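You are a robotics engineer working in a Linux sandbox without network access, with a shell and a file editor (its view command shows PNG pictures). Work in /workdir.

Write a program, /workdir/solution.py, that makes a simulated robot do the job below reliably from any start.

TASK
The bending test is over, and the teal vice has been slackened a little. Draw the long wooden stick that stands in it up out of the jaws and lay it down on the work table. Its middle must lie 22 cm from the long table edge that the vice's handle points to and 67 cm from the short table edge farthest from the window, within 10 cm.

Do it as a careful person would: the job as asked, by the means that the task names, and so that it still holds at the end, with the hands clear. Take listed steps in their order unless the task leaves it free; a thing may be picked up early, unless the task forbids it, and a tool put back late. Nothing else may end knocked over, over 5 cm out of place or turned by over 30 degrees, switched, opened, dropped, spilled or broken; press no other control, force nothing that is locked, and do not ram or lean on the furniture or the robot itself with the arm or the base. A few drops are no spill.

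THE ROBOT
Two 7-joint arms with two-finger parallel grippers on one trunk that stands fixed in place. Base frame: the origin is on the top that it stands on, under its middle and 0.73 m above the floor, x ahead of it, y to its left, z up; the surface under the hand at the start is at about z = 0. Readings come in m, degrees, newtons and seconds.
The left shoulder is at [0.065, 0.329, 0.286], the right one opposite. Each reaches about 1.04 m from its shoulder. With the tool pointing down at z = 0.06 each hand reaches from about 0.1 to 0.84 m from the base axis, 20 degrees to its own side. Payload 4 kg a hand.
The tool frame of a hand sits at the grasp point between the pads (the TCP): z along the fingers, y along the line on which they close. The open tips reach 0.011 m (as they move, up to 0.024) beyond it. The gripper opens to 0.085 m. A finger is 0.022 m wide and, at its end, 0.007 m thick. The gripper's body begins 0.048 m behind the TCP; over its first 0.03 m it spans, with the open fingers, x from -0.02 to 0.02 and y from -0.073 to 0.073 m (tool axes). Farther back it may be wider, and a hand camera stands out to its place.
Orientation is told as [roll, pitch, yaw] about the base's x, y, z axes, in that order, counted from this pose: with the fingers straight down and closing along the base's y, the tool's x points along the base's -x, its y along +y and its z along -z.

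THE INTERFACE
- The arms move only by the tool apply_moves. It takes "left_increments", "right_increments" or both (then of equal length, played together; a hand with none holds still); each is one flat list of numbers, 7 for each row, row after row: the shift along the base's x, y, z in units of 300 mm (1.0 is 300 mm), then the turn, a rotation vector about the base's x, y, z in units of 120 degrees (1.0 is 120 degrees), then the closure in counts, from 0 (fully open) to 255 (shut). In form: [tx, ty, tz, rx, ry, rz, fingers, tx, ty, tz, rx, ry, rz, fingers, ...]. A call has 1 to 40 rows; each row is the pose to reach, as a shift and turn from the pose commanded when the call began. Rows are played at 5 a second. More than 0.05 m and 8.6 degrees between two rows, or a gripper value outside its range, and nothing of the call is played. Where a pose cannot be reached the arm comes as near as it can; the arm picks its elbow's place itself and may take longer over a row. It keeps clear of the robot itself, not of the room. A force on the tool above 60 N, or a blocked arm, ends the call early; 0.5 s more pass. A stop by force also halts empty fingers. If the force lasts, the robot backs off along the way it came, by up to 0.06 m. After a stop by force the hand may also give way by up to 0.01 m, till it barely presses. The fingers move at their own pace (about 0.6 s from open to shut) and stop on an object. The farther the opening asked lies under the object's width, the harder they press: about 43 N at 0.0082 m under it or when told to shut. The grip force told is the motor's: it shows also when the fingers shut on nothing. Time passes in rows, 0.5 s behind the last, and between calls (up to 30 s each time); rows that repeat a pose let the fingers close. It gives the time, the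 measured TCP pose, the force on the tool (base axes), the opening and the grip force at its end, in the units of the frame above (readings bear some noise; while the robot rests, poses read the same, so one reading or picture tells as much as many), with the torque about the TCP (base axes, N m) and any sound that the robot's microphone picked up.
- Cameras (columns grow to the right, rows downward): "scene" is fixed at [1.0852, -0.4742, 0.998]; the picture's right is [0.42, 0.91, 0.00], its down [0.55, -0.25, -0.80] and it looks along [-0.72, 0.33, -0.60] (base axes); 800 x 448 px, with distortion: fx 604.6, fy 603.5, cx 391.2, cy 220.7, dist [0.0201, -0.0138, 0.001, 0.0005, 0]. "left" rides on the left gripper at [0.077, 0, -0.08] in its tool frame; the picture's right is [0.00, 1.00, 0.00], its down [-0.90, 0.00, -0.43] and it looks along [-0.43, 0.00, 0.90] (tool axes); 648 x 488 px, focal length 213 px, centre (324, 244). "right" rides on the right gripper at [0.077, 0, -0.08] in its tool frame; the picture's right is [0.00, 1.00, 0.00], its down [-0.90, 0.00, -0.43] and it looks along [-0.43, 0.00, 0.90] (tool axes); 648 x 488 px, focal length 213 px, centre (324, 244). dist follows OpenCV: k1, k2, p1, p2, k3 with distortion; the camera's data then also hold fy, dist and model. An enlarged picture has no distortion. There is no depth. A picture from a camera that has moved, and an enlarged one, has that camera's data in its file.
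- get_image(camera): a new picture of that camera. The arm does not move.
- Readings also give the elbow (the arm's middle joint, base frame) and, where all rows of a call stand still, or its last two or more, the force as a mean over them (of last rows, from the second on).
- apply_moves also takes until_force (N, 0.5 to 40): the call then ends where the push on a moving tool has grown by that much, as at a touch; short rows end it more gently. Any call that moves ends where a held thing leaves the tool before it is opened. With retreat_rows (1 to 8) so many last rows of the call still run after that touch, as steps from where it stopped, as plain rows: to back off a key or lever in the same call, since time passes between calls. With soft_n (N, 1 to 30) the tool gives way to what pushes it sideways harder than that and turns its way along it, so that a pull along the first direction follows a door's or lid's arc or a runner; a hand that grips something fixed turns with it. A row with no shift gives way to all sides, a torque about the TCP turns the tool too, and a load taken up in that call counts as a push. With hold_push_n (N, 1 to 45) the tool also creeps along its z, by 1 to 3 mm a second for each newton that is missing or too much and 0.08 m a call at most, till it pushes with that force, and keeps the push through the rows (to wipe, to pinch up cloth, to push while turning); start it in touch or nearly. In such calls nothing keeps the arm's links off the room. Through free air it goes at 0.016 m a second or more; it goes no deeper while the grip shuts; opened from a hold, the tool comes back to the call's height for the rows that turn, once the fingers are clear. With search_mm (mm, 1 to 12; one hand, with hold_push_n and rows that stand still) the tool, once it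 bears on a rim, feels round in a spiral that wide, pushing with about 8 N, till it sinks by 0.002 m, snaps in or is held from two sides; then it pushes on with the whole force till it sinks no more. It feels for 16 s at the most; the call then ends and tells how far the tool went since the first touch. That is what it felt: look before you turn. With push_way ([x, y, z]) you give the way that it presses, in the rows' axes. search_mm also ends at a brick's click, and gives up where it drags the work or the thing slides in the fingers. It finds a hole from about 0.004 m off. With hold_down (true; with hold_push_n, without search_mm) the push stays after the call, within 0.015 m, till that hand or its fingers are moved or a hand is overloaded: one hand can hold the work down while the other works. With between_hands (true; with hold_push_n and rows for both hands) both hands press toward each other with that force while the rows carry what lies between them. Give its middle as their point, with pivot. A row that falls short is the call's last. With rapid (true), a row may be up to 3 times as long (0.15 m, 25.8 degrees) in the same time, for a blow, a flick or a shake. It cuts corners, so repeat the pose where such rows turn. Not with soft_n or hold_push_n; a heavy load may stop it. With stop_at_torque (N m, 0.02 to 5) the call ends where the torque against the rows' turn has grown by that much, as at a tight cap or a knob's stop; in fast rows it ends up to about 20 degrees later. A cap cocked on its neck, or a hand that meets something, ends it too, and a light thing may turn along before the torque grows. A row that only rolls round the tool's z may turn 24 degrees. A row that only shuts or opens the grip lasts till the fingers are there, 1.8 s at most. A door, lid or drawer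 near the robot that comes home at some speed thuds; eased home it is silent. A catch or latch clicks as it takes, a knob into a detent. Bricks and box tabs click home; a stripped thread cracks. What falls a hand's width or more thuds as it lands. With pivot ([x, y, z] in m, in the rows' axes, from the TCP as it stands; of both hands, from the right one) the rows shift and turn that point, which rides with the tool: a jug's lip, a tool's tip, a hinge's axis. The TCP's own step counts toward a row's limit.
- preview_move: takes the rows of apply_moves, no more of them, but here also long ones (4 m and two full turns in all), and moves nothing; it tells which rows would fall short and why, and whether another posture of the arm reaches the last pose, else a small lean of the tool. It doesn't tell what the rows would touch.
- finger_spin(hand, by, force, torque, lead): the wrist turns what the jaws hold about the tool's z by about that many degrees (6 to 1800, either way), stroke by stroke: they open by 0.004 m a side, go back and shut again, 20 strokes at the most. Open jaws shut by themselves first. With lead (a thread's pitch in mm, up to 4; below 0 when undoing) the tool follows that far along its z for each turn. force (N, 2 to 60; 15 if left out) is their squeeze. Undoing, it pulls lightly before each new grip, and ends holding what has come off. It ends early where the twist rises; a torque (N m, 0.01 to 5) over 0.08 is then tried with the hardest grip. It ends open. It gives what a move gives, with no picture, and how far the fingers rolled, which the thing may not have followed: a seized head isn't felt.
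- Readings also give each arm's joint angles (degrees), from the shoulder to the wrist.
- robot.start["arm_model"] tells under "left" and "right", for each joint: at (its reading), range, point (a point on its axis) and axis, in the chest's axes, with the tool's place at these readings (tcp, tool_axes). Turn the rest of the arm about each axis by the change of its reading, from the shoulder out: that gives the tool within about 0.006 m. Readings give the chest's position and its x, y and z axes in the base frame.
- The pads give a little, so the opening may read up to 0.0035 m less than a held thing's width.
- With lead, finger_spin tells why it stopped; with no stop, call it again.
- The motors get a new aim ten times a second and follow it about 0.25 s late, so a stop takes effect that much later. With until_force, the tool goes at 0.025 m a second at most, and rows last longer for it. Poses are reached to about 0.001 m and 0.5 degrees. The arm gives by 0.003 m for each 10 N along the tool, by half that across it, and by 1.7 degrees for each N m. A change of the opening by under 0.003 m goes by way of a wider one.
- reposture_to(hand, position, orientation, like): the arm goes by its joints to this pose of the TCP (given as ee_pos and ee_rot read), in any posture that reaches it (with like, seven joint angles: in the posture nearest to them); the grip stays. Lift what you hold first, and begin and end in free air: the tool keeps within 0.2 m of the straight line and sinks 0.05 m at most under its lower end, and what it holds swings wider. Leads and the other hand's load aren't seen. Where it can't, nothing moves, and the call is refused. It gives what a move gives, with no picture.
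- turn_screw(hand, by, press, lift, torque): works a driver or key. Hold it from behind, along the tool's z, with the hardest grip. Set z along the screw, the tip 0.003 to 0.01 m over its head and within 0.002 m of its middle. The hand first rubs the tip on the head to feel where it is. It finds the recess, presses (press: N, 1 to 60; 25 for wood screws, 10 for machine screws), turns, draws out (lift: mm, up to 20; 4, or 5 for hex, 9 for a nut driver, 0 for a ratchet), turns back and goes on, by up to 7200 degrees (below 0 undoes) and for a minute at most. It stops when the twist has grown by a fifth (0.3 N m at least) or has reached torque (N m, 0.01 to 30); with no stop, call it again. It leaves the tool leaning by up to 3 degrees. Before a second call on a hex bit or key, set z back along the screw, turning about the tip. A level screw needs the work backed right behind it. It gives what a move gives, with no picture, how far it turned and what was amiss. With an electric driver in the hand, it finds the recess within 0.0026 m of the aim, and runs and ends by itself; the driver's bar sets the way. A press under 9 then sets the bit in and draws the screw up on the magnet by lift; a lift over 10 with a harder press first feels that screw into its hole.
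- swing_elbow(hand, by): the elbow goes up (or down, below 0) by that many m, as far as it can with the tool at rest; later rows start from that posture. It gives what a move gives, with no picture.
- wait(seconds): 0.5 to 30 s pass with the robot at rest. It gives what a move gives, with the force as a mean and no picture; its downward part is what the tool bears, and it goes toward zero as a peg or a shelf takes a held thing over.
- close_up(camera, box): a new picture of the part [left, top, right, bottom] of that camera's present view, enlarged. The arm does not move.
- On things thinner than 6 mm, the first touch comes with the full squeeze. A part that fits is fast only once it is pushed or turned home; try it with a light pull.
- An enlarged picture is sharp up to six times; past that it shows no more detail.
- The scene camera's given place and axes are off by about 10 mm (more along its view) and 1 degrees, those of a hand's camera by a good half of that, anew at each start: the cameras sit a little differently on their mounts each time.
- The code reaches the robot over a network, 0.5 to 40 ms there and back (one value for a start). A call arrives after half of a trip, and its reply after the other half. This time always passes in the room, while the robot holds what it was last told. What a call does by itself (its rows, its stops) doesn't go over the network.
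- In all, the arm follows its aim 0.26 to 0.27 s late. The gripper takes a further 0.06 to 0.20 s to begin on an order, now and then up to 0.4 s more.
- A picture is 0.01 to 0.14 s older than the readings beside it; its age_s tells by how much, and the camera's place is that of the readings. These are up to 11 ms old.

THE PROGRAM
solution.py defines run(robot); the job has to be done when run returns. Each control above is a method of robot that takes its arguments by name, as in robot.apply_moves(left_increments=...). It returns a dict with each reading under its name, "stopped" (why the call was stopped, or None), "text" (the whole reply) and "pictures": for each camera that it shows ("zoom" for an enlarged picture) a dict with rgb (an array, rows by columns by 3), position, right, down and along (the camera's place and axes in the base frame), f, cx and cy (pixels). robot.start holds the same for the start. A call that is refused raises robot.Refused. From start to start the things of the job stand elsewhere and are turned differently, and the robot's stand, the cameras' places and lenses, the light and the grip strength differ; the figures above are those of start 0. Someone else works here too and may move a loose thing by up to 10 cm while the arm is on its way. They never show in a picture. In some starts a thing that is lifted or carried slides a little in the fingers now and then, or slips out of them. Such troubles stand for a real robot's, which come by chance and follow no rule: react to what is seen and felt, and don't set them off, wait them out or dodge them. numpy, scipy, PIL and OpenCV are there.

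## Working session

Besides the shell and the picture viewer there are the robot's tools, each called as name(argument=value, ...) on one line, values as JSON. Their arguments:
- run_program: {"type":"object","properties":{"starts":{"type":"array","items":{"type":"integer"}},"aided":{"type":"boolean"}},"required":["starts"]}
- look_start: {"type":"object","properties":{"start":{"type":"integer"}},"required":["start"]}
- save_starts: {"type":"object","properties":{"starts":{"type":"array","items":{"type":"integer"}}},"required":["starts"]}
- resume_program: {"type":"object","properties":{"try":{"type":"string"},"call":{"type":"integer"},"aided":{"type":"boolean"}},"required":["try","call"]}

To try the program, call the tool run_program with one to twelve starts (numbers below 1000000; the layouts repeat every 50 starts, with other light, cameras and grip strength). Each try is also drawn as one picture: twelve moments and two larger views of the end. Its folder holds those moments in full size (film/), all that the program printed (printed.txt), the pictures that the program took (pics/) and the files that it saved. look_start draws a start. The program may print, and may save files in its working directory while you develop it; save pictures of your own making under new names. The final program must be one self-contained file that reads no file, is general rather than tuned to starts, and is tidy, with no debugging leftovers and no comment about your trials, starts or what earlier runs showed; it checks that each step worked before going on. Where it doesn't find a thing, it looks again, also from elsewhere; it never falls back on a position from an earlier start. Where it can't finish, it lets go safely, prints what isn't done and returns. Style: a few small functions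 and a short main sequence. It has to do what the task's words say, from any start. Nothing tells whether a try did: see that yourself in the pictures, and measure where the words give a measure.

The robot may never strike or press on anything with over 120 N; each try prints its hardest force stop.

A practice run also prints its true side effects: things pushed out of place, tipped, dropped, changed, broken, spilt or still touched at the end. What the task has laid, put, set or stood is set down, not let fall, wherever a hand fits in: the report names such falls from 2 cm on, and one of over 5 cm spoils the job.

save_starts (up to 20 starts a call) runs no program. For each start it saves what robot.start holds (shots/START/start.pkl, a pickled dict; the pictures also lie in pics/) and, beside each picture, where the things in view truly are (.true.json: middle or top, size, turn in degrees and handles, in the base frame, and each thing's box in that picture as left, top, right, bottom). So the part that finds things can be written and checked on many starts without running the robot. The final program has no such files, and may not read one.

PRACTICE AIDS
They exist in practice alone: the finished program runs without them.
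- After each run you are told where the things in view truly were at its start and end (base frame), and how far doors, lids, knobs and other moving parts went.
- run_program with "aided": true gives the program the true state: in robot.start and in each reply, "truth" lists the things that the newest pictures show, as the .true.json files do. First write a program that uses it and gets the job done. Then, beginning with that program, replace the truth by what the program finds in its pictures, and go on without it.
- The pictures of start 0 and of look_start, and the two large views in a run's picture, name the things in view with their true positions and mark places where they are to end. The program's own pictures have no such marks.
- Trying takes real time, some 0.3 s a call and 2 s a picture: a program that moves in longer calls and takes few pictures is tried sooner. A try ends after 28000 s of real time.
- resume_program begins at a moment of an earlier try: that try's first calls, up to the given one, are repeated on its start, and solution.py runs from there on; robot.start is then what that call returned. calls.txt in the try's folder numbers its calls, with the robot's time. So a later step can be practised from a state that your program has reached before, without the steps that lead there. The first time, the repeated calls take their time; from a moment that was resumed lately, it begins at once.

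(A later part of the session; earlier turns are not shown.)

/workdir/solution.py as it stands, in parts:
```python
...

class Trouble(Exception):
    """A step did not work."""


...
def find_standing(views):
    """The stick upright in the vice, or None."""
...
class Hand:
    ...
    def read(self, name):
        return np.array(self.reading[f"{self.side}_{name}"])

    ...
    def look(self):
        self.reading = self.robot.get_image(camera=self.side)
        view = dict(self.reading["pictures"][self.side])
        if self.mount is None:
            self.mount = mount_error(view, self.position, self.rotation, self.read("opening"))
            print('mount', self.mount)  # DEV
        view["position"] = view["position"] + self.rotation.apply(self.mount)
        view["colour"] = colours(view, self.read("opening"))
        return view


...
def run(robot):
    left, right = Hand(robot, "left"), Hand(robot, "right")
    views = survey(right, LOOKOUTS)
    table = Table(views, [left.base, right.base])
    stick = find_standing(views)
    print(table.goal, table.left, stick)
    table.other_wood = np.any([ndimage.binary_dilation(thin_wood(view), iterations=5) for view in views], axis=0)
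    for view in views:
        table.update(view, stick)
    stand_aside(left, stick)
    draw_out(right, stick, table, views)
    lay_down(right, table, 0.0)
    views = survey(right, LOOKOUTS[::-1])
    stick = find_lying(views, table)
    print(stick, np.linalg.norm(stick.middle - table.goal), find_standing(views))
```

run_program(starts=[0,2,3,10])

```text
start 0: the program crashed; ended at 1 s after 2 calls; force stops 0; side effects: none; picture: runs/005_start0/film.png
truly, at the start (base frame, m): long wooden stick middle [0.335, 0.272, 0.308], turned 0.0 degrees; work table top [0.285, -0.14, 0.0], turned 0.0 degrees; long wooden stick middle [0.335, 0.272, 0.419], turned to -0.0 degrees (shut 0.0, open 100.0); long wooden stick middle [0.335, 0.272, 0.475], turned to -0.0 degrees (shut 0.0, open 100.0); long wooden stick middle [0.335, 0.272, 0.363], turned to -0.0 degrees (shut 0.0, open 100.0); long wooden stick middle [0.335, 0.272, 0.531], turned to -0.0 degrees (shut 0.0, open 100.0); long wooden stick middle [0.335, 0.272, 0.587], turned to 0.0 degrees (shut 0.0, open 100.0); long wooden stick middle [0.335, 0.272, 0.252], turned to 0.0 degrees (shut 0.0, open 100.0); long wooden stick middle [0.334, 0.272, 0.196], turned to 0.0 degrees (shut 0.0, open 100.0); long wooden stick middle [0.334, 0.272, 0.14], turned to 0.0 degrees (shut 0.0, open 100.0); long wooden stick middle [0.334, 0.272, 0.084], turned to 0.0 degrees (shut 0.0, open 100.0); vice jaw middle [0.31, 0.294, 0.047], slid to 0.0065 (shut 0.0, open 0.036); vice handle middle [0.251, 0.294, 0.05], turned to 780.0 degrees (shut 0.0, open 4368.0); pine block middle [0.4, 0.02, 0.019], turned 0.0 degrees; long wooden stick middle [0.334, 0.272, 0.028], turned to 0.0 degrees (shut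 0.0, open 100.0); tape measure middle [0.4, -0.15, 0.033], turned 30.0 degrees
truly, at the end (base frame, m): long wooden stick middle [0.335, 0.272, 0.308], turned 0.0 degrees; work table top [0.285, -0.14, 0.0], turned 0.0 degrees; long wooden stick middle [0.335, 0.272, 0.419], turned to -0.0 degrees (shut 0.0, open 100.0); long wooden stick middle [0.335, 0.272, 0.475], turned to -0.0 degrees (shut 0.0, open 100.0); long wooden stick middle [0.335, 0.272, 0.363], turned to -0.0 degrees (shut 0.0, open 100.0); long wooden stick middle [0.335, 0.272, 0.531], turned to -0.0 degrees (shut 0.0, open 100.0); long wooden stick middle [0.335, 0.272, 0.587], turned to 0.0 degrees (shut 0.0, open 100.0); long wooden stick middle [0.335, 0.272, 0.252], turned to 0.0 degrees (shut 0.0, open 100.0); long wooden stick middle [0.334, 0.272, 0.196], turned to 0.0 degrees (shut 0.0, open 100.0); long wooden stick middle [0.334, 0.272, 0.14], turned to 0.0 degrees (shut 0.0, open 100.0); long wooden stick middle [0.334, 0.272, 0.084], turned to 0.0 degrees (shut 0.0, open 100.0); vice jaw middle [0.31, 0.294, 0.047], slid to 0.0065 (shut 0.0, open 0.036); vice handle middle [0.251, 0.294, 0.05], turned to 780.0 degrees (shut 0.0, open 4368.0); pine block middle [0.4, 0.02, 0.019], turned 0.0 degrees; long wooden stick middle [0.334, 0.272, 0.028], turned to 0.0 degrees (shut 0.0, open 100.0); tape measure middle [0.4, -0.15, 0.033], turned 30.0 degrees
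truly, parts that move: long wooden stick turns from 0 (shut) to 100 (open) degrees: -0 at the start, -0 to -0 on the way, -0 at the end; long wooden stick turns from 0 (shut) to 100 (open) degrees: -0 at the start, -0 to -0 on the way, -0 at the end; long wooden stick turns from 0 (shut) to 100 (open) degrees: -0 at the start, -0 to -0 on the way, -0 at the end; long wooden stick turns from 0 (shut) to 100 (open) degrees: -0 at the start, -0 to -0 on the way, -0 at the end; long wooden stick turns from 0 (shut) to 100 (open) degrees: 0 at the start, 0 to 0 on the way, 0 at the end; long wooden stick turns from 0 (shut) to 100 (open) degrees: 0 at the start, 0 to 0 on the way, 0 at the end; long wooden stick turns from 0 (shut) to 100 (open) degrees: 0 at the start, 0 to 0 on the way, 0 at the end; long wooden stick turns from 0 (shut) to 100 (open) degrees: 0 at the start, 0 to 0 on the way, 0 at the end
   right [0.4602, -0.0203, 0.4197] [0.1, 0.0, -0.6] [0.0, -0.02, 0.01] 0.0852 [37.3, 28.5, -0.6, 48.0, 0.3, 103.5, 142.2] 1.4 []
Traceback (most recent call last):
  File "solution.py", line 413, in run
    views = survey(right, LOOKOUTS)
  File "solution.py", line 348, in survey
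    views.append(hand.look())
                 ~~~~~~~~~^^
  File "solution.py", line 335, in look
    self.mount = mount_error(view, self.position, self.rotation, self.read("opening"))
                                   ^^^^^^^^^^^^^
  File "solution.py", line 286, in position
    return self.read("ee_pos")
           ~~~~~~~~~^^^^^^^^^^
  File "solution.py", line 282, in read
    return np.array(self.reading[f"{self.side}_{name}"])
                    ~~~~~~~~~~~~^^^^^^^^^^^^^^^^^^^^^^^
KeyError: 'right_ee_pos'

start 2: the program crashed; ended at 2 s after 2 calls; force stops 0; side effects: none; picture: runs/005_start2/film.png
truly, at the start (base frame, m): long wooden stick middle [0.285, 0.272, 0.308], turned 0.0 degrees; work table top [0.235, -0.14, 0.0], turned 0.0 degrees; long wooden stick middle [0.285, 0.272, 0.475], turned to -0.0 degrees (shut 0.0, open 100.0); long wooden stick middle [0.285, 0.272, 0.531], turned to -0.0 degrees (shut 0.0, open 100.0); long wooden stick middle [0.285, 0.272, 0.419], turned to -0.0 degrees (shut 0.0, open 100.0); long wooden stick middle [0.285, 0.272, 0.587], turned to 0.0 degrees (shut 0.0, open 100.0); long wooden stick middle [0.285, 0.272, 0.363], turned to -0.0 degrees (shut 0.0, open 100.0); long wooden stick middle [0.285, 0.272, 0.252], turned to 0.0 degrees (shut 0.0, open 100.0); long wooden stick middle [0.284, 0.272, 0.196], turned to 0.0 degrees (shut 0.0, open 100.0); long wooden stick middle [0.284, 0.272, 0.14], turned to 0.0 degrees (shut 0.0, open 100.0); long wooden stick middle [0.284, 0.272, 0.084], turned to 0.0 degrees (shut 0.0, open 100.0); pine block middle [0.35, 0.02, 0.019], turned 0.0 degrees; spare wooden stick middle [0.541, 0.049, 0.003], turned to -0.0 degrees (shut 0.0, open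 100.0); spare wooden stick middle [0.539, -0.006, 0.003], turned to -0.0 degrees (shut 0.0, open 100.0); spare wooden stick middle [0.538, -0.062, 0.003], turned to -0.0 degrees (shut 0.0, open 100.0); vice jaw middle [0.26, 0.294, 0.047], slid to 0.0065 (shut 0.0, open 0.036)
truly, at the end (base frame, m): long wooden stick middle [0.285, 0.272, 0.308], turned 0.0 degrees; work table top [0.235, -0.14, 0.0], turned 0.0 degrees; long wooden stick middle [0.285, 0.272, 0.475], turned to -0.0 degrees (shut 0.0, open 100.0); long wooden stick middle [0.285, 0.272, 0.531], turned to -0.0 degrees (shut 0.0, open 100.0); long wooden stick middle [0.285, 0.272, 0.419], turned to -0.0 degrees (shut 0.0, open 100.0); long wooden stick middle [0.285, 0.272, 0.587], turned to 0.0 degrees (shut 0.0, open 100.0); long wooden stick middle [0.285, 0.272, 0.363], turned to -0.0 degrees (shut 0.0, open 100.0); long wooden stick middle [0.285, 0.272, 0.252], turned to 0.0 degrees (shut 0.0, open 100.0); long wooden stick middle [0.284, 0.272, 0.196], turned to 0.0 degrees (shut 0.0, open 100.0); long wooden stick middle [0.284, 0.272, 0.14], turned to 0.0 degrees (shut 0.0, open 100.0); long wooden stick middle [0.284, 0.272, 0.084], turned to 0.0 degrees (shut 0.0, open 100.0); pine block middle [0.35, 0.02, 0.019], turned 0.0 degrees; tape measure middle [0.35, -0.15, 0.033], turned 30.0 degrees; spare wooden stick middle [0.539, -0.006, 0.003], turned to -0.0 degrees (shut 0.0, open 100.0); spare wooden stick middle [0.538, -0.062, 0.003], turned to -0.0 degrees (shut 0.0, open 100.0); spare wooden stick middle [0.541, 0.049, 0.003], turned to -0.0 degrees (shut 0.0, open 100.0)
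truly, parts that move: long wooden stick turns from 0 (shut) to 100 (open) degrees: -0 at the start, -0 to -0 on the way, -0 at the end; long wooden stick turns from 0 (shut) to 100 (open) degrees: -0 at the start, -0 to -0 on the way, -0 at the end; long wooden stick turns from 0 (shut) to 100 (open) degrees: -0 at the start, -0 to -0 on the way, -0 at the end; long wooden stick turns from 0 (shut) to 100 (open) degrees: 0 at the start, 0 to 0 on the way, 0 at the end; long wooden stick turns from 0 (shut) to 100 (open) degrees: -0 at the start, -0 to -0 on the way, -0 at the end; long wooden stick turns from 0 (shut) to 100 (open) degrees: 0 at the start, 0 to 0 on the way, 0 at the end; long wooden stick turns from 0 (shut) to 100 (open) degrees: 0 at the start, 0 to 0 on the way, 0 at the end; long wooden stick turns from 0 (shut) to 100 (open) degrees: 0 at the start, 0 to 0 on the way, 0 at the end
   right [0.4584, -0.0206, 0.4201] [-0.3, 0.1, 0.3] [0.0, 0.0, -0.01] 0.0852 [37.7, 28.1, 0.0, 48.5, 0.0, 103.3, 142.3] 1.6 []
Traceback (most recent call last):
  File "solution.py", line 413, in run
    views = survey(right, LOOKOUTS)
  File "solution.py", line 348, in survey
    views.append(hand.look())
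                 ~~~~~~~~~^^
  File "solution.py", line 335, in look
    self.mount = mount_error(view, self.position, self.rotation, self.read("opening"))
                                   ^^^^^^^^^^^^^
  File "solution.py", line 286, in position
    return self.read("ee_pos")
           ~~~~~~~~~^^^^^^^^^^
  File "solution.py", line 282, in read
    return np.array(self.reading[f"{self.side}_{name}"])
                    ~~~~~~~~~~~~^^^^^^^^^^^^^^^^^^^^^^^
KeyError: 'right_ee_pos'

start 3: the program crashed; ended at 2 s after 2 calls; force stops 0; side effects: none; picture: runs/005_start3/film.png
truly, at the start (base frame, m): long wooden stick middle [0.335, 0.322, 0.308], turned 0.0 degrees; work table top [0.285, -0.09, 0.0], turned 0.0 degrees; long wooden stick middle [0.335, 0.322, 0.475], turned to -0.0 degrees (shut 0.0, open 100.0); long wooden stick middle [0.335, 0.322, 0.419], turned to -0.0 degrees (shut 0.0, open 100.0); long wooden stick middle [0.335, 0.322, 0.531], turned to -0.0 degrees (shut 0.0, open 100.0); long wooden stick middle [0.335, 0.322, 0.363], turned to -0.0 degrees (shut 0.0, open 100.0); long wooden stick middle [0.335, 0.322, 0.587], turned to 0.0 degrees (shut 0.0, open 100.0); long wooden stick middle [0.335, 0.322, 0.252], turned to 0.0 degrees (shut 0.0, open 100.0); long wooden stick middle [0.334, 0.322, 0.196], turned to 0.0 degrees (shut 0.0, open 100.0); long wooden stick middle [0.334, 0.322, 0.14], turned to 0.0 degrees (shut 0.0, open 100.0); long wooden stick middle [0.334, 0.322, 0.084], turned to 0.0 degrees (shut 0.0, open 100.0); vice handle middle [0.251, 0.344, 0.05], turned to 780.0 degrees (shut 0.0, open 4368.0); vice jaw middle [0.31, 0.344, 0.047], slid to 0.0065 (shut 0.0, open 0.036); pine block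 middle [0.4, 0.07, 0.019], turned 0.0 degrees; tape measure middle [0.4, -0.1, 0.033], turned 30.0 degrees; long wooden stick middle [0.334, 0.322, 0.028], turned to 0.0 degrees (shut 0.0, open 100.0)
truly, at the end (base frame, m): long wooden stick middle [0.335, 0.322, 0.308], turned 0.0 degrees; work table top [0.285, -0.09, 0.0], turned 0.0 degrees; long wooden stick middle [0.335, 0.322, 0.475], turned to -0.0 degrees (shut 0.0, open 100.0); long wooden stick middle [0.335, 0.322, 0.419], turned to -0.0 degrees (shut 0.0, open 100.0); long wooden stick middle [0.335, 0.322, 0.531], turned to -0.0 degrees (shut 0.0, open 100.0); long wooden stick middle [0.335, 0.322, 0.363], turned to -0.0 degrees (shut 0.0, open 100.0); long wooden stick middle [0.335, 0.322, 0.587], turned to 0.0 degrees (shut 0.0, open 100.0); long wooden stick middle [0.335, 0.322, 0.252], turned to 0.0 degrees (shut 0.0, open 100.0); long wooden stick middle [0.334, 0.322, 0.196], turned to 0.0 degrees (shut 0.0, open 100.0); long wooden stick middle [0.334, 0.322, 0.14], turned to 0.0 degrees (shut 0.0, open 100.0); long wooden stick middle [0.334, 0.322, 0.084], turned to 0.0 degrees (shut 0.0, open 100.0); tape measure middle [0.4, -0.1, 0.033], turned 30.0 degrees; pine block middle [0.4, 0.07, 0.019], turned 0.0 degrees; vice handle middle [0.251, 0.344, 0.05], turned to 780.0 degrees (shut 0.0, open 4368.0); vice jaw middle [0.31, 0.344, 0.047], slid to 0.0065 (shut 0.0, open 0.036); ruler middle [0.525, -0.1, 0.002], turned 90.0 degrees
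truly, parts that move: long wooden stick turns from 0 (shut) to 100 (open) degrees: -0 at the start, -0 to -0 on the way, -0 at the end; long wooden stick turns from 0 (shut) to 100 (open) degrees: -0 at the start, -0 to -0 on the way, -0 at the end; long wooden stick turns from 0 (shut) to 100 (open) degrees: -0 at the start, -0 to -0 on the way, -0 at the end; long wooden stick turns from 0 (shut) to 100 (open) degrees: -0 at the start, -0 to -0 on the way, -0 at the end; long wooden stick turns from 0 (shut) to 100 (open) degrees: 0 at the start, 0 to 0 on the way, 0 at the end; long wooden stick turns from 0 (shut) to 100 (open) degrees: 0 at the start, 0 to 0 on the way, 0 at the end; long wooden stick turns from 0 (shut) to 100 (open) degrees: 0 at the start, 0 to 0 on the way, 0 at the end; long wooden stick turns from 0 (shut) to 100 (open) degrees: 0 at the start, 0 to 0 on the way, 0 at the end
   right [0.4591, -0.0206, 0.4203] [0.4, 0.3, 0.3] [0.0, 0.0, 0.01] 0.0852 [39.2, 28.1, 3.4, 48.4, -1.6, 103.4, 143.4] 1.9 []
Traceback (most recent call last):
  File "solution.py", line 413, in run
    views = survey(right, LOOKOUTS)
  File "solution.py", line 348, in survey
    views.append(hand.look())
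                 ~~~~~~~~~^^
  File "solution.py", line 335, in look
    self.mount = mount_error(view, self.position, self.rotation, self.read("opening"))
                                   ^^^^^^^^^^^^^
  File "solution.py", line 286, in position
    return self.read("ee_pos")
           ~~~~~~~~~^^^^^^^^^^
  File "solution.py", line 282, in read
    return np.array(self.reading[f"{self.side}_{name}"])
                    ~~~~~~~~~~~~^^^^^^^^^^^^^^^^^^^^^^^
KeyError: 'right_ee_pos'

start 10: the program crashed; ended at 2 s after 2 calls; force stops 0; side effects: none; picture: runs/005_start10/film.png
truly, at the start (base frame, m): long wooden stick middle [0.335, 0.322, 0.308], turned 0.0 degrees; work table top [0.285, -0.09, 0.0], turned 0.0 degrees; long wooden stick middle [0.335, 0.322, 0.475], turned to -0.0 degrees (shut 0.0, open 100.0); long wooden stick middle [0.335, 0.322, 0.531], turned to -0.0 degrees (shut 0.0, open 100.0); long wooden stick middle [0.335, 0.322, 0.419], turned to -0.0 degrees (shut 0.0, open 100.0); long wooden stick middle [0.335, 0.322, 0.587], turned to 0.0 degrees (shut 0.0, open 100.0); long wooden stick middle [0.335, 0.322, 0.363], turned to -0.0 degrees (shut 0.0, open 100.0); long wooden stick middle [0.335, 0.322, 0.252], turned to 0.0 degrees (shut 0.0, open 100.0); long wooden stick middle [0.334, 0.322, 0.196], turned to 0.0 degrees (shut 0.0, open 100.0); long wooden stick middle [0.334, 0.322, 0.14], turned to 0.0 degrees (shut 0.0, open 100.0); pine block middle [0.4, 0.07, 0.019], turned 0.0 degrees; tape measure middle [0.4, -0.1, 0.033], turned 30.0 degrees; long wooden stick middle [0.334, 0.322, 0.084], turned to 0.0 degrees (shut 0.0, open 100.0); spare wooden stick middle [0.589, 0.044, 0.003], turned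 to -0.0 degrees (shut 0.0, open 100.0); spare wooden stick middle [0.588, -0.012, 0.003], turned to -0.0 degrees (shut 0.0, open 100.0); stick offcut middle [0.32, 0.005, 0.003], turned -15.0 degrees
truly, at the end (base frame, m): long wooden stick middle [0.335, 0.322, 0.308], turned 0.0 degrees; work table top [0.285, -0.09, 0.0], turned 0.0 degrees; long wooden stick middle [0.335, 0.322, 0.475], turned to -0.0 degrees (shut 0.0, open 100.0); long wooden stick middle [0.335, 0.322, 0.531], turned to -0.0 degrees (shut 0.0, open 100.0); long wooden stick middle [0.335, 0.322, 0.419], turned to -0.0 degrees (shut 0.0, open 100.0); long wooden stick middle [0.335, 0.322, 0.587], turned to 0.0 degrees (shut 0.0, open 100.0); long wooden stick middle [0.335, 0.322, 0.363], turned to -0.0 degrees (shut 0.0, open 100.0); long wooden stick middle [0.335, 0.322, 0.252], turned to 0.0 degrees (shut 0.0, open 100.0); long wooden stick middle [0.334, 0.322, 0.196], turned to 0.0 degrees (shut 0.0, open 100.0); long wooden stick middle [0.334, 0.322, 0.14], turned to 0.0 degrees (shut 0.0, open 100.0); tape measure middle [0.4, -0.1, 0.033], turned 30.0 degrees; pine block middle [0.4, 0.07, 0.019], turned 0.0 degrees; long wooden stick middle [0.334, 0.322, 0.084], turned to 0.0 degrees (shut 0.0, open 100.0); ruler middle [0.525, -0.1, 0.002], turned 90.0 degrees; spare wooden stick middle [0.588, -0.012, 0.003], turned to -0.0 degrees (shut 0.0, open 100.0); spare wooden stick middle [0.587, -0.068, 0.003], turned to -0.0 degrees (shut 0.0, open 100.0)
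truly, parts that move: long wooden stick turns from 0 (shut) to 100 (open) degrees: -0 at the start, -0 to -0 on the way, -0 at the end; long wooden stick turns from 0 (shut) to 100 (open) degrees: -0 at the start, -0 to -0 on the way, -0 at the end; long wooden stick turns from 0 (shut) to 100 (open) degrees: -0 at the start, -0 to -0 on the way, -0 at the end; long wooden stick turns from 0 (shut) to 100 (open) degrees: 0 at the start, 0 to 0 on the way, 0 at the end; long wooden stick turns from 0 (shut) to 100 (open) degrees: -0 at the start, -0 to -0 on the way, -0 at the end; long wooden stick turns from 0 (shut) to 100 (open) degrees: 0 at the start, 0 to 0 on the way, 0 at the end; long wooden stick turns from 0 (shut) to 100 (open) degrees: 0 at the start, 0 to 0 on the way, 0 at the end; long wooden stick turns from 0 (shut) to 100 (open) degrees: 0 at the start, 0 to 0 on the way, 0 at the end
   right [0.4606, -0.0202, 0.4229] [0.8, 0.1, -1.2] [-0.01, 0.01, 0.0] 0.0853 [37.2, 28.6, -0.8, 47.2, 0.4, 104.1, 142.2] 1.5 []
Traceback (most recent call last):
  File "solution.py", line 413, in run
    views = survey(right, LOOKOUTS)
  File "solution.py", line 348, in survey
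    views.append(hand.look())
                 ~~~~~~~~~^^
  File "solution.py", line 335, in look
    self.mount = mount_error(view, self.position, self.rotation, self.read("opening"))
                                   ^^^^^^^^^^^^^
  File "solution.py", line 286, in position
    return self.read("ee_pos")
           ~~~~~~~~~^^^^^^^^^^
  File "solution.py", line 282, in read
    return np.array(self.reading[f"{self.side}_{name}"])
                    ~~~~~~~~~~~~^^^^^^^^^^^^^^^^^^^^^^^
KeyError: 'right_ee_pos'
```

```bash
cd /workdir && python3 - <<'E'
s=open('solution.py').read()
s=s.replace("""        self.reading = self.robot.get_image(camera=self.side)
        view = dict(self.reading["pictures"][self.side])
""","""        self.reading = self.robot.wait(seconds=0.5)
        view = dict(self.robot.get_image(camera=self.side)["pictures"][self.side])
""")
open('solution.py','w').write(s)
E
```

```text
(no output)
```

run_program(starts=[2,10])

```text
start 2: the program ran to its end; ended at 68 s after 39 calls; force stops 0; side effects: none; picture: runs/006_start2/film.png
truly, at the start (base frame, m): long wooden stick middle [0.285, 0.272, 0.308], turned 0.0 degrees; work table top [0.235, -0.14, 0.0], turned 0.0 degrees; long wooden stick middle [0.285, 0.272, 0.475], turned to -0.0 degrees (shut 0.0, open 100.0); long wooden stick middle [0.285, 0.272, 0.531], turned to -0.0 degrees (shut 0.0, open 100.0); long wooden stick middle [0.285, 0.272, 0.419], turned to -0.0 degrees (shut 0.0, open 100.0); long wooden stick middle [0.285, 0.272, 0.587], turned to 0.0 degrees (shut 0.0, open 100.0); long wooden stick middle [0.285, 0.272, 0.363], turned to -0.0 degrees (shut 0.0, open 100.0); long wooden stick middle [0.285, 0.272, 0.252], turned to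 0.0 degrees (shut 0.0, open 100.0); long wooden stick middle [0.284, 0.272, 0.196], turned to 0.0 degrees (shut 0.0, open 100.0); long wooden stick middle [0.284, 0.272, 0.14], turned to 0.0 degrees (shut 0.0, open 100.0); long wooden stick middle [0.284, 0.272, 0.084], turned to 0.0 degrees (shut 0.0, open 100.0); pine block middle [0.35, 0.02, 0.019], turned 0.0 degrees; spare wooden stick middle [0.541, 0.049, 0.003], turned to -0.0 degrees (shut 0.0, open 100.0); spare wooden stick middle [0.539, -0.006, 0.003], turned to -0.0 degrees (shut 0.0, open 100.0); spare wooden stick middle [0.538, -0.062, 0.003], turned to -0.0 degrees (shut 0.0, open 100.0); vice jaw middle [0.26, 0.294, 0.047], slid to 0.0065 (shut 0.0, open 0.036)
truly, at the end (base frame, m): long wooden stick middle [0.13, -0.069, 0.005], turned 2.0 degrees; work table top [0.235, -0.14, 0.0], turned 0.0 degrees; pine block middle [0.35, 0.02, 0.019], turned 0.0 degrees; tape measure middle [0.35, -0.15, 0.033], turned 30.0 degrees; spare wooden stick middle [0.539, -0.006, 0.003], turned to -0.0 degrees (shut 0.0, open 100.0); spare wooden stick middle [0.538, -0.062, 0.003], turned to -0.0 degrees (shut 0.0, open 100.0); spare wooden stick middle [0.541, 0.049, 0.003], turned to -0.0 degrees (shut 0.0, open 100.0); spare wooden stick middle [0.537, -0.118, 0.003], turned to -0.0 degrees (shut 0.0, open 100.0); short wooden stick middle [0.21, 0.552, 0.003], turned to 0.0 degrees (shut 0.0, open 100.0); short wooden stick middle [0.178, 0.603, 0.003], turned to 0.0 degrees (shut 0.0, open 100.0); ruler middle [0.475, -0.15, 0.002], turned 90.0 degrees; short wooden stick middle [0.243, 0.502, 0.003], turned -57.0 degrees
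truly, parts that move: long wooden stick turns from 0 (shut) to 100 (open) degrees: -0 at the start, -0 to -0 on the way, -0 at the end; long wooden stick turns from 0 (shut) to 100 (open) degrees: -0 at the start, -0 to -0 on the way, -0 at the end; long wooden stick turns from 0 (shut) to 100 (open) degrees: -0 at the start, -0 to -0 on the way, -0 at the end; long wooden stick turns from 0 (shut) to 100 (open) degrees: 0 at the start, 0 to 0 on the way, 0 at the end; long wooden stick turns from 0 (shut) to 100 (open) degrees: -0 at the start, -0 to -0 on the way, -0 at the end; long wooden stick turns from 0 (shut) to 100 (open) degrees: 0 at the start, 0 to 0 on the way, 0 at the end; long wooden stick turns from 0 (shut) to 100 (open) degrees: 0 at the start, 0 to 0 on the way, 0 at the end; long wooden stick turns from 0 (shut) to 100 (open) degrees: 0 at the start, 0 to 0.1 on the way, 0.1 at the end
7] 23.4 []
   right [0.3632, 0.1921, 0.3569] [0.2, 0.2, -0.6] [-0.01, 0.02, 0.02] 0.0852 [40.0, 32.9, 6.9, 120.5, -122.4, 78.0, 155.6] 27.6 []
   right [0.2201, 0.1917, 0.359] [0.0, -0.4, 0.2] [-0.01, 0.02, 0.02] 0.0852 [53.6, 26.4, 1.0, 139.2, -141.9, 79.0, 170.7] 30.6 []
near Stick(middle=array([0.2816647 , 0.26777952, 0.30750502]), axis=array([0.00283617, 0.01163618, 0.99992828]))
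   right [0.2822, 0.2092, 0.3078] [0.3, -0.3, -0.2] [-0.02, 0.04, 0.04] 0.0852 [48.6, 37.5, 3.9, 130.9, -134.9, 82.6, 170.0] 33.8 []
   right [0.2817, 0.2565, 0.307] [0.7, 0.7, 0.2] [0.0, 0.04, -0.03] 0.0852 [53.1, 39.1, 2.4, 124.6, -140.3, 77.7, 168.5] 35.6 []
   right [0.2822, 0.2565, 0.3072] [1.6, 0.0, 0.6] [-0.03, -0.16, -0.01] 0.0063 [53.1, 39.1, 2.4, 124.6, -140.4, 77.7, 168.7] 37.9 []
   right [0.2822, 0.2584, 0.4469] [-0.4, -0.4, 0.4] [0.03, 0.0, -0.01] 0.0063 [53.1, 19.8, 2.1, 117.6, -132.5, 58.0, 149.5] 40.9 []
   right [0.2381, -0.0695, 0.251] [0.5, -0.8, -0.5] [0.01, 0.03, -0.01] 0.0063 [54.0, 5.0, -1.3, 112.4, -0.1, 62.6, 36.5] 45.3 []
place Stick(middle=array([ 0.128    , -0.0708393,  0.       ]), axis=array([-0.0348995 ,  0.99939083,  0.        ]))
   right [0.1259, -0.0742, 0.1213] [0.2, 0.1, -0.1] [-0.01, -0.01, -0.01] 0.0063 [70.3, 13.3, -6.0, 134.1, 2.8, 32.8, 13.6] 49.1 []
   right [0.1283, -0.0712, 0.0429] [-0.7, 0.1, -0.5] [-0.02, -0.02, 0.0] 0.0063 [72.8, 27.8, -3.0, 138.8, 6.6, 13.6, 10.3] 50.8 []
   right [0.13, -0.0699, 0.0243] [0.2, -0.4, 1.1] [0.05, 0.0, -0.02] 0.0063 [73.3, 31.7, -1.9, 139.3, 7.2, 9.2, 10.0] 52.5 ["stopped in row 6 (right hand): the force on the tool changed by as much as was asked; the commanded pose now lies on the row's line, as far along as the tool got"]
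   right [0.13, -0.0699, 0.0243] [-0.1, 0.3, -0.8] [0.04, -0.03, 0.02] 0.0319 [73.3, 31.7, -1.9, 139.3, 7.2, 9.2, 10.0] 54.6 []
   right [0.1274, -0.0722, 0.1507] [-0.4, 0.4, 0.2] [0.01, -0.02, 0.0] 0.0319 [67.8, 9.3, -8.4, 130.9, 2.3, 40.0, 14.3] 56.6 []
   right [0.1913, -0.0778, 0.3991] [0.5, 0.2, -0.2] [-0.04, 0.02, 0.01] 0.0853 [51.1, 1.2, -0.2, 89.9, -10.2, 97.1, 128.3] 60.5 []
   right [0.3092, -0.0398, 0.4191] [-1.1, 0.3, -0.3] [0.01, -0.02, 0.0] 0.0853 [53.1, 9.3, 5.1, 75.7, -1.0, 94.9, 132.0] 63.5 []
   right [0.4573, -0.0211, 0.4221] [0.2, 0.7, -0.2] [-0.03, -0.02, 0.01] 0.0853 [41.2, 27.7, 6.9, 48.8, -3.0, 103.4, 144.4] 66.8 []
Stick(middle=array([ 0.1296581 , -0.07232033,  0.004     ]), axis=array([-0.04361939,  0.99904822,  0.        ])) 0.04625929830085717 None

start 10: the program ran to its end; ended at 69 s after 39 calls; force stops 0; side effects: none; picture: runs/006_start10/film.png
truly, at the start (base frame, m): long wooden stick middle [0.335, 0.322, 0.308], turned 0.0 degrees; work table top [0.285, -0.09, 0.0], turned 0.0 degrees; long wooden stick middle [0.335, 0.322, 0.475], turned to -0.0 degrees (shut 0.0, open 100.0); long wooden stick middle [0.335, 0.322, 0.531], turned to -0.0 degrees (shut 0.0, open 100.0); long wooden stick middle [0.335, 0.322, 0.419], turned to -0.0 degrees (shut 0.0, open 100.0); long wooden stick middle [0.335, 0.322, 0.587], turned to 0.0 degrees (shut 0.0, open 100.0); long wooden stick middle [0.335, 0.322, 0.363], turned to -0.0 degrees (shut 0.0, open 100.0); long wooden stick middle [0.335, 0.322, 0.252], turned to 0.0 degrees (shut 0.0, open 100.0); long wooden stick middle [0.334, 0.322, 0.196], turned to 0.0 degrees (shut 0.0, open 100.0); long wooden stick middle [0.334, 0.322, 0.14], turned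 to 0.0 degrees (shut 0.0, open 100.0); pine block middle [0.4, 0.07, 0.019], turned 0.0 degrees; tape measure middle [0.4, -0.1, 0.033], turned 30.0 degrees; long wooden stick middle [0.334, 0.322, 0.084], turned to 0.0 degrees (shut 0.0, open 100.0); spare wooden stick middle [0.589, 0.044, 0.003], turned to -0.0 degrees (shut 0.0, open 100.0); spare wooden stick middle [0.588, -0.012, 0.003], turned to -0.0 degrees (shut 0.0, open 100.0); stick offcut middle [0.32, 0.005, 0.003], turned -15.0 degrees
truly, at the end (base frame, m): long wooden stick middle [0.147, -0.004, 0.005], turned 0.0 degrees; work table top [0.285, -0.09, 0.0], turned 0.0 degrees; tape measure middle [0.4, -0.1, 0.033], turned 30.0 degrees; pine block middle [0.4, 0.07, 0.019], turned 0.0 degrees; ruler middle [0.525, -0.1, 0.002], turned 90.0 degrees; spare wooden stick middle [0.588, -0.012, 0.003], turned to -0.0 degrees (shut 0.0, open 100.0); spare wooden stick middle [0.587, -0.068, 0.003], turned to -0.0 degrees (shut 0.0, open 100.0); short wooden stick middle [0.156, 0.552, 0.003], turned -57.0 degrees; spare wooden stick middle [0.589, 0.044, 0.003], turned to -0.0 degrees (shut 0.0, open 100.0); stick offcut middle [0.32, 0.005, 0.003], turned -15.0 degrees; short wooden stick middle [0.123, 0.602, 0.003], turned to 0.0 degrees (shut 0.0, open 100.0); short wooden stick middle [0.189, 0.502, 0.003], turned to -0.0 degrees (shut 0.0, open 100.0); spare wooden stick middle [0.586, -0.124, 0.003], turned to -0.0 degrees (shut 0.0, open 100.0)
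truly, parts that move: long wooden stick turns from 0 (shut) to 100 (open) degrees: -0 at the start, -0 to -0 on the way, -0 at the end; long wooden stick turns from 0 (shut) to 100 (open) degrees: -0 at the start, -0 to -0 on the way, -0 at the end; long wooden stick turns from 0 (shut) to 100 (open) degrees: -0 at the start, -0 to -0 on the way, -0 at the end; long wooden stick turns from 0 (shut) to 100 (open) degrees: 0 at the start, 0 to 0 on the way, 0 at the end; long wooden stick turns from 0 (shut) to 100 (open) degrees: -0 at the start, -0 to -0 on the way, -0 at the end; long wooden stick turns from 0 (shut) to 100 (open) degrees: 0 at the start, 0 to 0 on the way, 0 at the end; long wooden stick turns from 0 (shut) to 100 (open) degrees: 0 at the start, 0 to 0 on the way, 0 at the end; long wooden stick turns from 0 (shut) to 100 (open) degrees: 0 at the start, 0 to 0 on the way, 0 at the end
 23.6 []
   right [0.4174, 0.2388, 0.3594] [-0.5, 0.7, 0.2] [-0.01, 0.04, 0.01] 0.0853 [30.6, 38.2, -8.0, 106.8, -119.8, 65.6, 153.3] 27.8 []
   right [0.2769, 0.2417, 0.356] [0.5, 0.1, -0.6] [0.01, -0.05, 0.0] 0.0853 [42.1, 32.0, -11.5, 126.0, -139.6, 68.8, 171.0] 30.9 []
near Stick(middle=array([0.33582101, 0.31935285, 0.30749029]), axis=array([-0.00694225,  0.01577378,  0.99985149]))
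   right [0.3342, 0.26, 0.3078] [0.5, 0.6, 0.2] [0.01, 0.01, 0.03] 0.0853 [39.6, 41.5, -8.8, 117.5, -133.7, 70.2, 169.4] 34.1 []
   right [0.3344, 0.308, 0.3079] [-0.1, 0.2, 0.3] [0.02, -0.03, 0.0] 0.0853 [43.1, 43.4, -10.5, 110.4, -136.6, 64.1, 167.9] 36.0 []
   right [0.3343, 0.308, 0.308] [-0.7, 0.0, -0.1] [0.0, 0.02, 0.01] 0.0065 [43.1, 43.4, -10.5, 110.5, -136.6, 64.1, 167.8] 38.6 []
   right [0.3347, 0.3091, 0.4498] [-0.2, 0.8, 0.3] [-0.04, -0.03, 0.01] 0.0065 [41.9, 27.5, -11.9, 103.8, -127.9, 49.1, 147.8] 41.5 []
   right [0.2583, 0.0001, 0.2506] [-0.7, 0.1, -0.5] [-0.01, -0.03, -0.02] 0.0065 [68.2, 13.6, 11.9, 101.9, -3.3, 64.6, 34.1] 45.9 []
place Stick(middle=array([ 0.14799436, -0.00129153,  0.        ]), axis=array([0.00872654, 0.99996192, 0.        ]))
   right [0.1476, -0.0028, 0.1175] [-1.4, 0.1, 0.3] [-0.01, 0.0, 0.03] 0.0065 [81.2, 21.0, 8.3, 122.3, -4.9, 37.2, 20.2] 49.8 []
   right [0.1479, -0.0006, 0.0467] [0.2, -0.3, 0.5] [0.03, -0.07, 0.0] 0.0065 [78.8, 31.2, 5.4, 125.7, -7.0, 23.5, 22.0] 51.6 []
   right [0.1463, -0.0039, 0.0242] [-0.2, -0.9, 1.3] [-0.02, 0.0, 0.0] 0.0065 [78.1, 34.6, 4.2, 127.0, -7.4, 18.8, 22.2] 53.5 ["stopped in row 7 (right hand): the force on the tool changed by as much as was asked; the commanded pose now lies on the row's line, as far along as the tool got"]
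   right [0.1473, -0.0033, 0.0241] [-0.6, -0.9, 0.3] [-0.01, -0.01, 0.0] 0.032 [77.9, 34.6, 4.2, 126.9, -7.4, 18.9, 22.3] 55.7 []
   right [0.1483, -0.0021, 0.151] [-0.3, 0.1, 0.2] [-0.01, 0.01, 0.0] 0.032 [80.2, 17.0, 6.8, 119.4, -2.9, 43.9, 18.1] 57.6 []
   right [0.1877, -0.0789, 0.3997] [-0.1, 0.4, -0.4] [-0.01, 0.01, 0.0] 0.0853 [57.1, 0.5, 5.9, 90.5, -10.6, 97.0, 128.2] 61.8 []
   right [0.3107, -0.0391, 0.4195] [0.2, 0.9, 0.8] [0.02, 0.02, 0.02] 0.0853 [59.5, 9.4, 12.7, 75.6, -1.6, 95.1, 132.9] 64.8 []
   right [0.4627, -0.0207, 0.4193] [0.4, 0.7, -0.8] [0.03, 0.01, 0.05] 0.0853 [44.8, 28.9, 16.4, 47.9, -8.2, 104.2, 147.7] 68.1 []
Stick(middle=array([ 0.14925457, -0.00861001,  0.004     ]), axis=array([0.00872654, 0.99996192, 0.        ])) 0.008434945463563886 None
```

View /workdir/runs/006_start2/film.png

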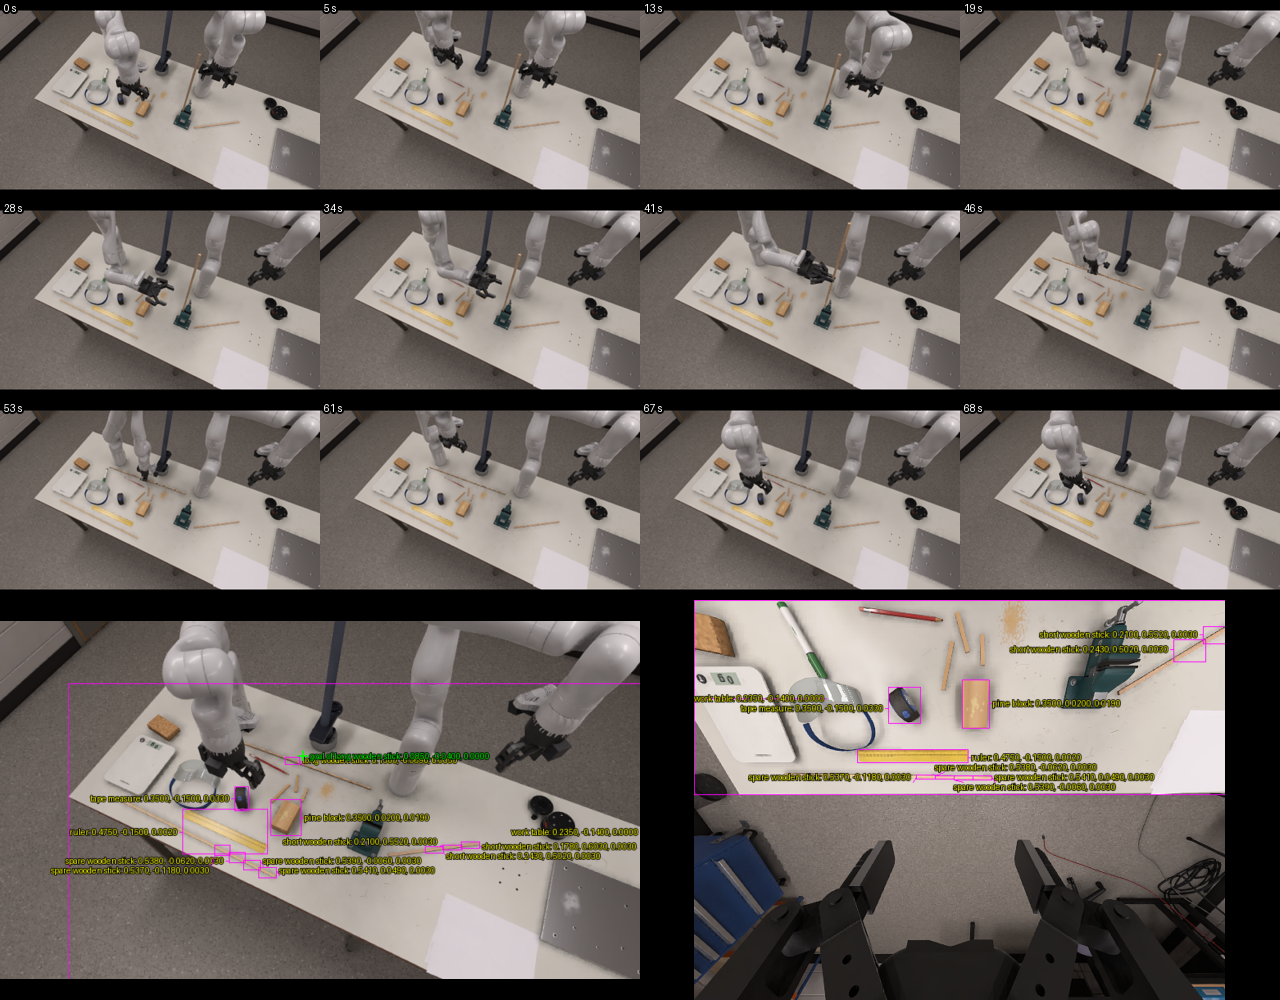

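```bash
cd /workdir && cat runs/006_start2/printed.txt | cut -c1-220; ls runs/006_start2 runs/006_start2/pics runs/006_start2/film
```

```text
   right [0.4584, -0.0203, 0.4198] [-0.3, 0.1, 0.2] [0.0, 0.0, -0.01] 0.0852 [37.7, 28.2, 0.0, 48.5, 0.0, 103.3, 142.3] 1.6 []
mount [ 0.0079  0.0034 -0.0034]
   right [0.313, -0.043, 0.4214] [0.3, 0.5, -0.3] [-0.02, -0.01, -0.03] 0.0852 [44.6, 9.6, -4.9, 74.9, 0.8, 95.4, 130.7] 5.2 []
   right [0.1892, -0.0772, 0.3993] [-1.2, 0.4, 0.2] [-0.02, 0.02, -0.02] 0.0852 [44.2, 1.2, -7.8, 89.8, -10.0, 96.9, 127.5] 8.2 []
[ 0.096     -0.0408393  0.       ] [ 1.2246468e-16  1.0000000e+00 -0.0000000e+00] Stick(middle=array([0.28217225, 0.27196268, 0.3075    ]), axis=array([3.38986529e-04, 1.15999070e-03, 9.99999270e-01]))
   left [0.2872, 0.4013, 0.4412] [0.4, 0.1, -0.1] [-0.01, 0.03, 0.0] 0.0852 [-72.0, -12.8, -38.5, 89.6, -8.1, 100.4, -147.2] 13.4 []
   left [0.1594, 0.5476, 0.4394] [0.2, 0.9, 0.3] [-0.03, 0.02, 0.0] 0.0852 [-88.0, -9.8, -16.7, 90.4, -3.0, 99.1, -156.6] 19.3 []
   right [0.1891, -0.0768, 0.3991] [0.0, 0.1, -0.6] [0.01, 0.01, 0.01] 0.0852 [43.8, -3.9, -17.3, 93.2, -1.0, 90.4, 28.7] 23.4 []
   right [0.3632, 0.1921, 0.3569] [0.2, 0.2, -0.6] [-0.01, 0.02, 0.02] 0.0852 [40.0, 32.9, 6.9, 120.5, -122.4, 78.0, 155.6] 27.6 []
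   right [0.2201, 0.1917, 0.359] [0.0, -0.4, 0.2] [-0.01, 0.02, 0.02] 0.0852 [53.6, 26.4, 1.0, 139.2, -141.9, 79.0, 170.7] 30.6 []
near Stick(middle=array([0.2816647 , 0.26777952, 0.30750502]), axis=array([0.00283617, 0.01163618, 0.99992828]))
   right [0.2822, 0.2092, 0.3078] [0.3, -0.3, -0.2] [-0.02, 0.04, 0.04] 0.0852 [48.6, 37.5, 3.9, 130.9, -134.9, 82.6, 170.0] 33.8 []
   right [0.2817, 0.2565, 0.307] [0.7, 0.7, 0.2] [0.0, 0.04, -0.03] 0.0852 [53.1, 39.1, 2.4, 124.6, -140.3, 77.7, 168.5] 35.6 []
   right [0.2822, 0.2565, 0.3072] [1.6, 0.0, 0.6] [-0.03, -0.16, -0.01] 0.0063 [53.1, 39.1, 2.4, 124.6, -140.4, 77.7, 168.7] 37.9 []
   right [0.2822, 0.2584, 0.4469] [-0.4, -0.4, 0.4] [0.03, 0.0, -0.01] 0.0063 [53.1, 19.8, 2.1, 117.6, -132.5, 58.0, 149.5] 40.9 []
   right [0.2381, -0.0695, 0.251] [0.5, -0.8, -0.5] [0.01, 0.03, -0.01] 0.0063 [54.0, 5.0, -1.3, 112.4, -0.1, 62.6, 36.5] 45.3 []
place Stick(middle=array([ 0.128    , -0.0708393,  0.       ]), axis=array([-0.0348995 ,  0.99939083,  0.        ]))
   right [0.1259, -0.0742, 0.1213] [0.2, 0.1, -0.1] [-0.01, -0.01, -0.01] 0.0063 [70.3, 13.3, -6.0, 134.1, 2.8, 32.8, 13.6] 49.1 []
   right [0.1283, -0.0712, 0.0429] [-0.7, 0.1, -0.5] [-0.02, -0.02, 0.0] 0.0063 [72.8, 27.8, -3.0, 138.8, 6.6, 13.6, 10.3] 50.8 []
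   right [0.13, -0.0699, 0.0243] [0.2, -0.4, 1.1] [0.05, 0.0, -0.02] 0.0063 [73.3, 31.7, -1.9, 139.3, 7.2, 9.2, 10.0] 52.5 ["stopped in row 6 (right hand): the force on the tool changed by as much as was asked; the comma
   right [0.13, -0.0699, 0.0243] [-0.1, 0.3, -0.8] [0.04, -0.03, 0.02] 0.0319 [73.3, 31.7, -1.9, 139.3, 7.2, 9.2, 10.0] 54.6 []
   right [0.1274, -0.0722, 0.1507] [-0.4, 0.4, 0.2] [0.01, -0.02, 0.0] 0.0319 [67.8, 9.3, -8.4, 130.9, 2.3, 40.0, 14.3] 56.6 []
   right [0.1913, -0.0778, 0.3991] [0.5, 0.2, -0.2] [-0.04, 0.02, 0.01] 0.0853 [51.1, 1.2, -0.2, 89.9, -10.2, 97.1, 128.3] 60.5 []
   right [0.3092, -0.0398, 0.4191] [-1.1, 0.3, -0.3] [0.01, -0.02, 0.0] 0.0853 [53.1, 9.3, 5.1, 75.7, -1.0, 94.9, 132.0] 63.5 []
   right [0.4573, -0.0211, 0.4221] [0.2, 0.7, -0.2] [-0.03, -0.02, 0.01] 0.0853 [41.2, 27.7, 6.9, 48.8, -3.0, 103.4, 144.4] 66.8 []
Stick(middle=array([ 0.1296581 , -0.07232033,  0.004     ]), axis=array([-0.04361939,  0.99904822,  0.        ])) 0.04625929830085717 None
runs/006_start2:
calls.txt
film
film.png
pics
printed.txt
solution.py

runs/006_start2/film:
00_0s.png
01_5s.png
02_13s.png
03_19s.png
04_28s.png
05_34s.png
06_41s.png
07_46s.png
08_53s.png
09_61s.png
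10_67s.png
11_68s.png

runs/006_start2/pics:
000_left.json
000_left.png
000_right.json
000_right.png
000_scene.json
000_scene.png
003_right.json
003_right.png
007_right.json
007_right.png
010_right.json
010_right.png
019_right.json
019_right.png
022_right.json
022_right.png
032_right.json
032_right.png
042_right.json
042_right.png
045_right.json
045_right.png
049_right.json
049_right.png
```

```bash
cd /workdir && python3 - <<'E'
import re
s=open('solution.py').read()
s=s.replace("class Trouble(Exception):","def log(*a): print(*a, file=open('log.txt', 'a'))  # DEV\n\n\nclass Trouble(Exception):")
s=re.sub(r"print\((.*)\)  # DEV",lambda m: m.group(0) if 'file=open' in m.group(0) else "log("+m.group(1)+")  # DEV",s)
s=s.replace("    print(table.goal, table.left, stick)","    log(table.goal, table.left, stick)")
s=s.replace("    print(stick, np.linalg.norm(stick.middle - table.goal), find_standing(views))","    print(np.round(stick.middle, 3), np.round(table.goal, 3))")
open('solution.py','w').write(s)
E
grep -n "DEV" solution.py | cut -c1-120
```

```text
35:def log(*a): print(*a, file=open('log.txt', 'a'))  # DEV
308:            log('  ', self.side, *[self.read(k).tolist() for k in ('ee_pos', 'force', 'torque', 'opening', 'joint an
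339:            log('mount', self.mount)  # DEV
387:    log('near', stick)  # DEV
403:    log('place', place)  # DEV
```

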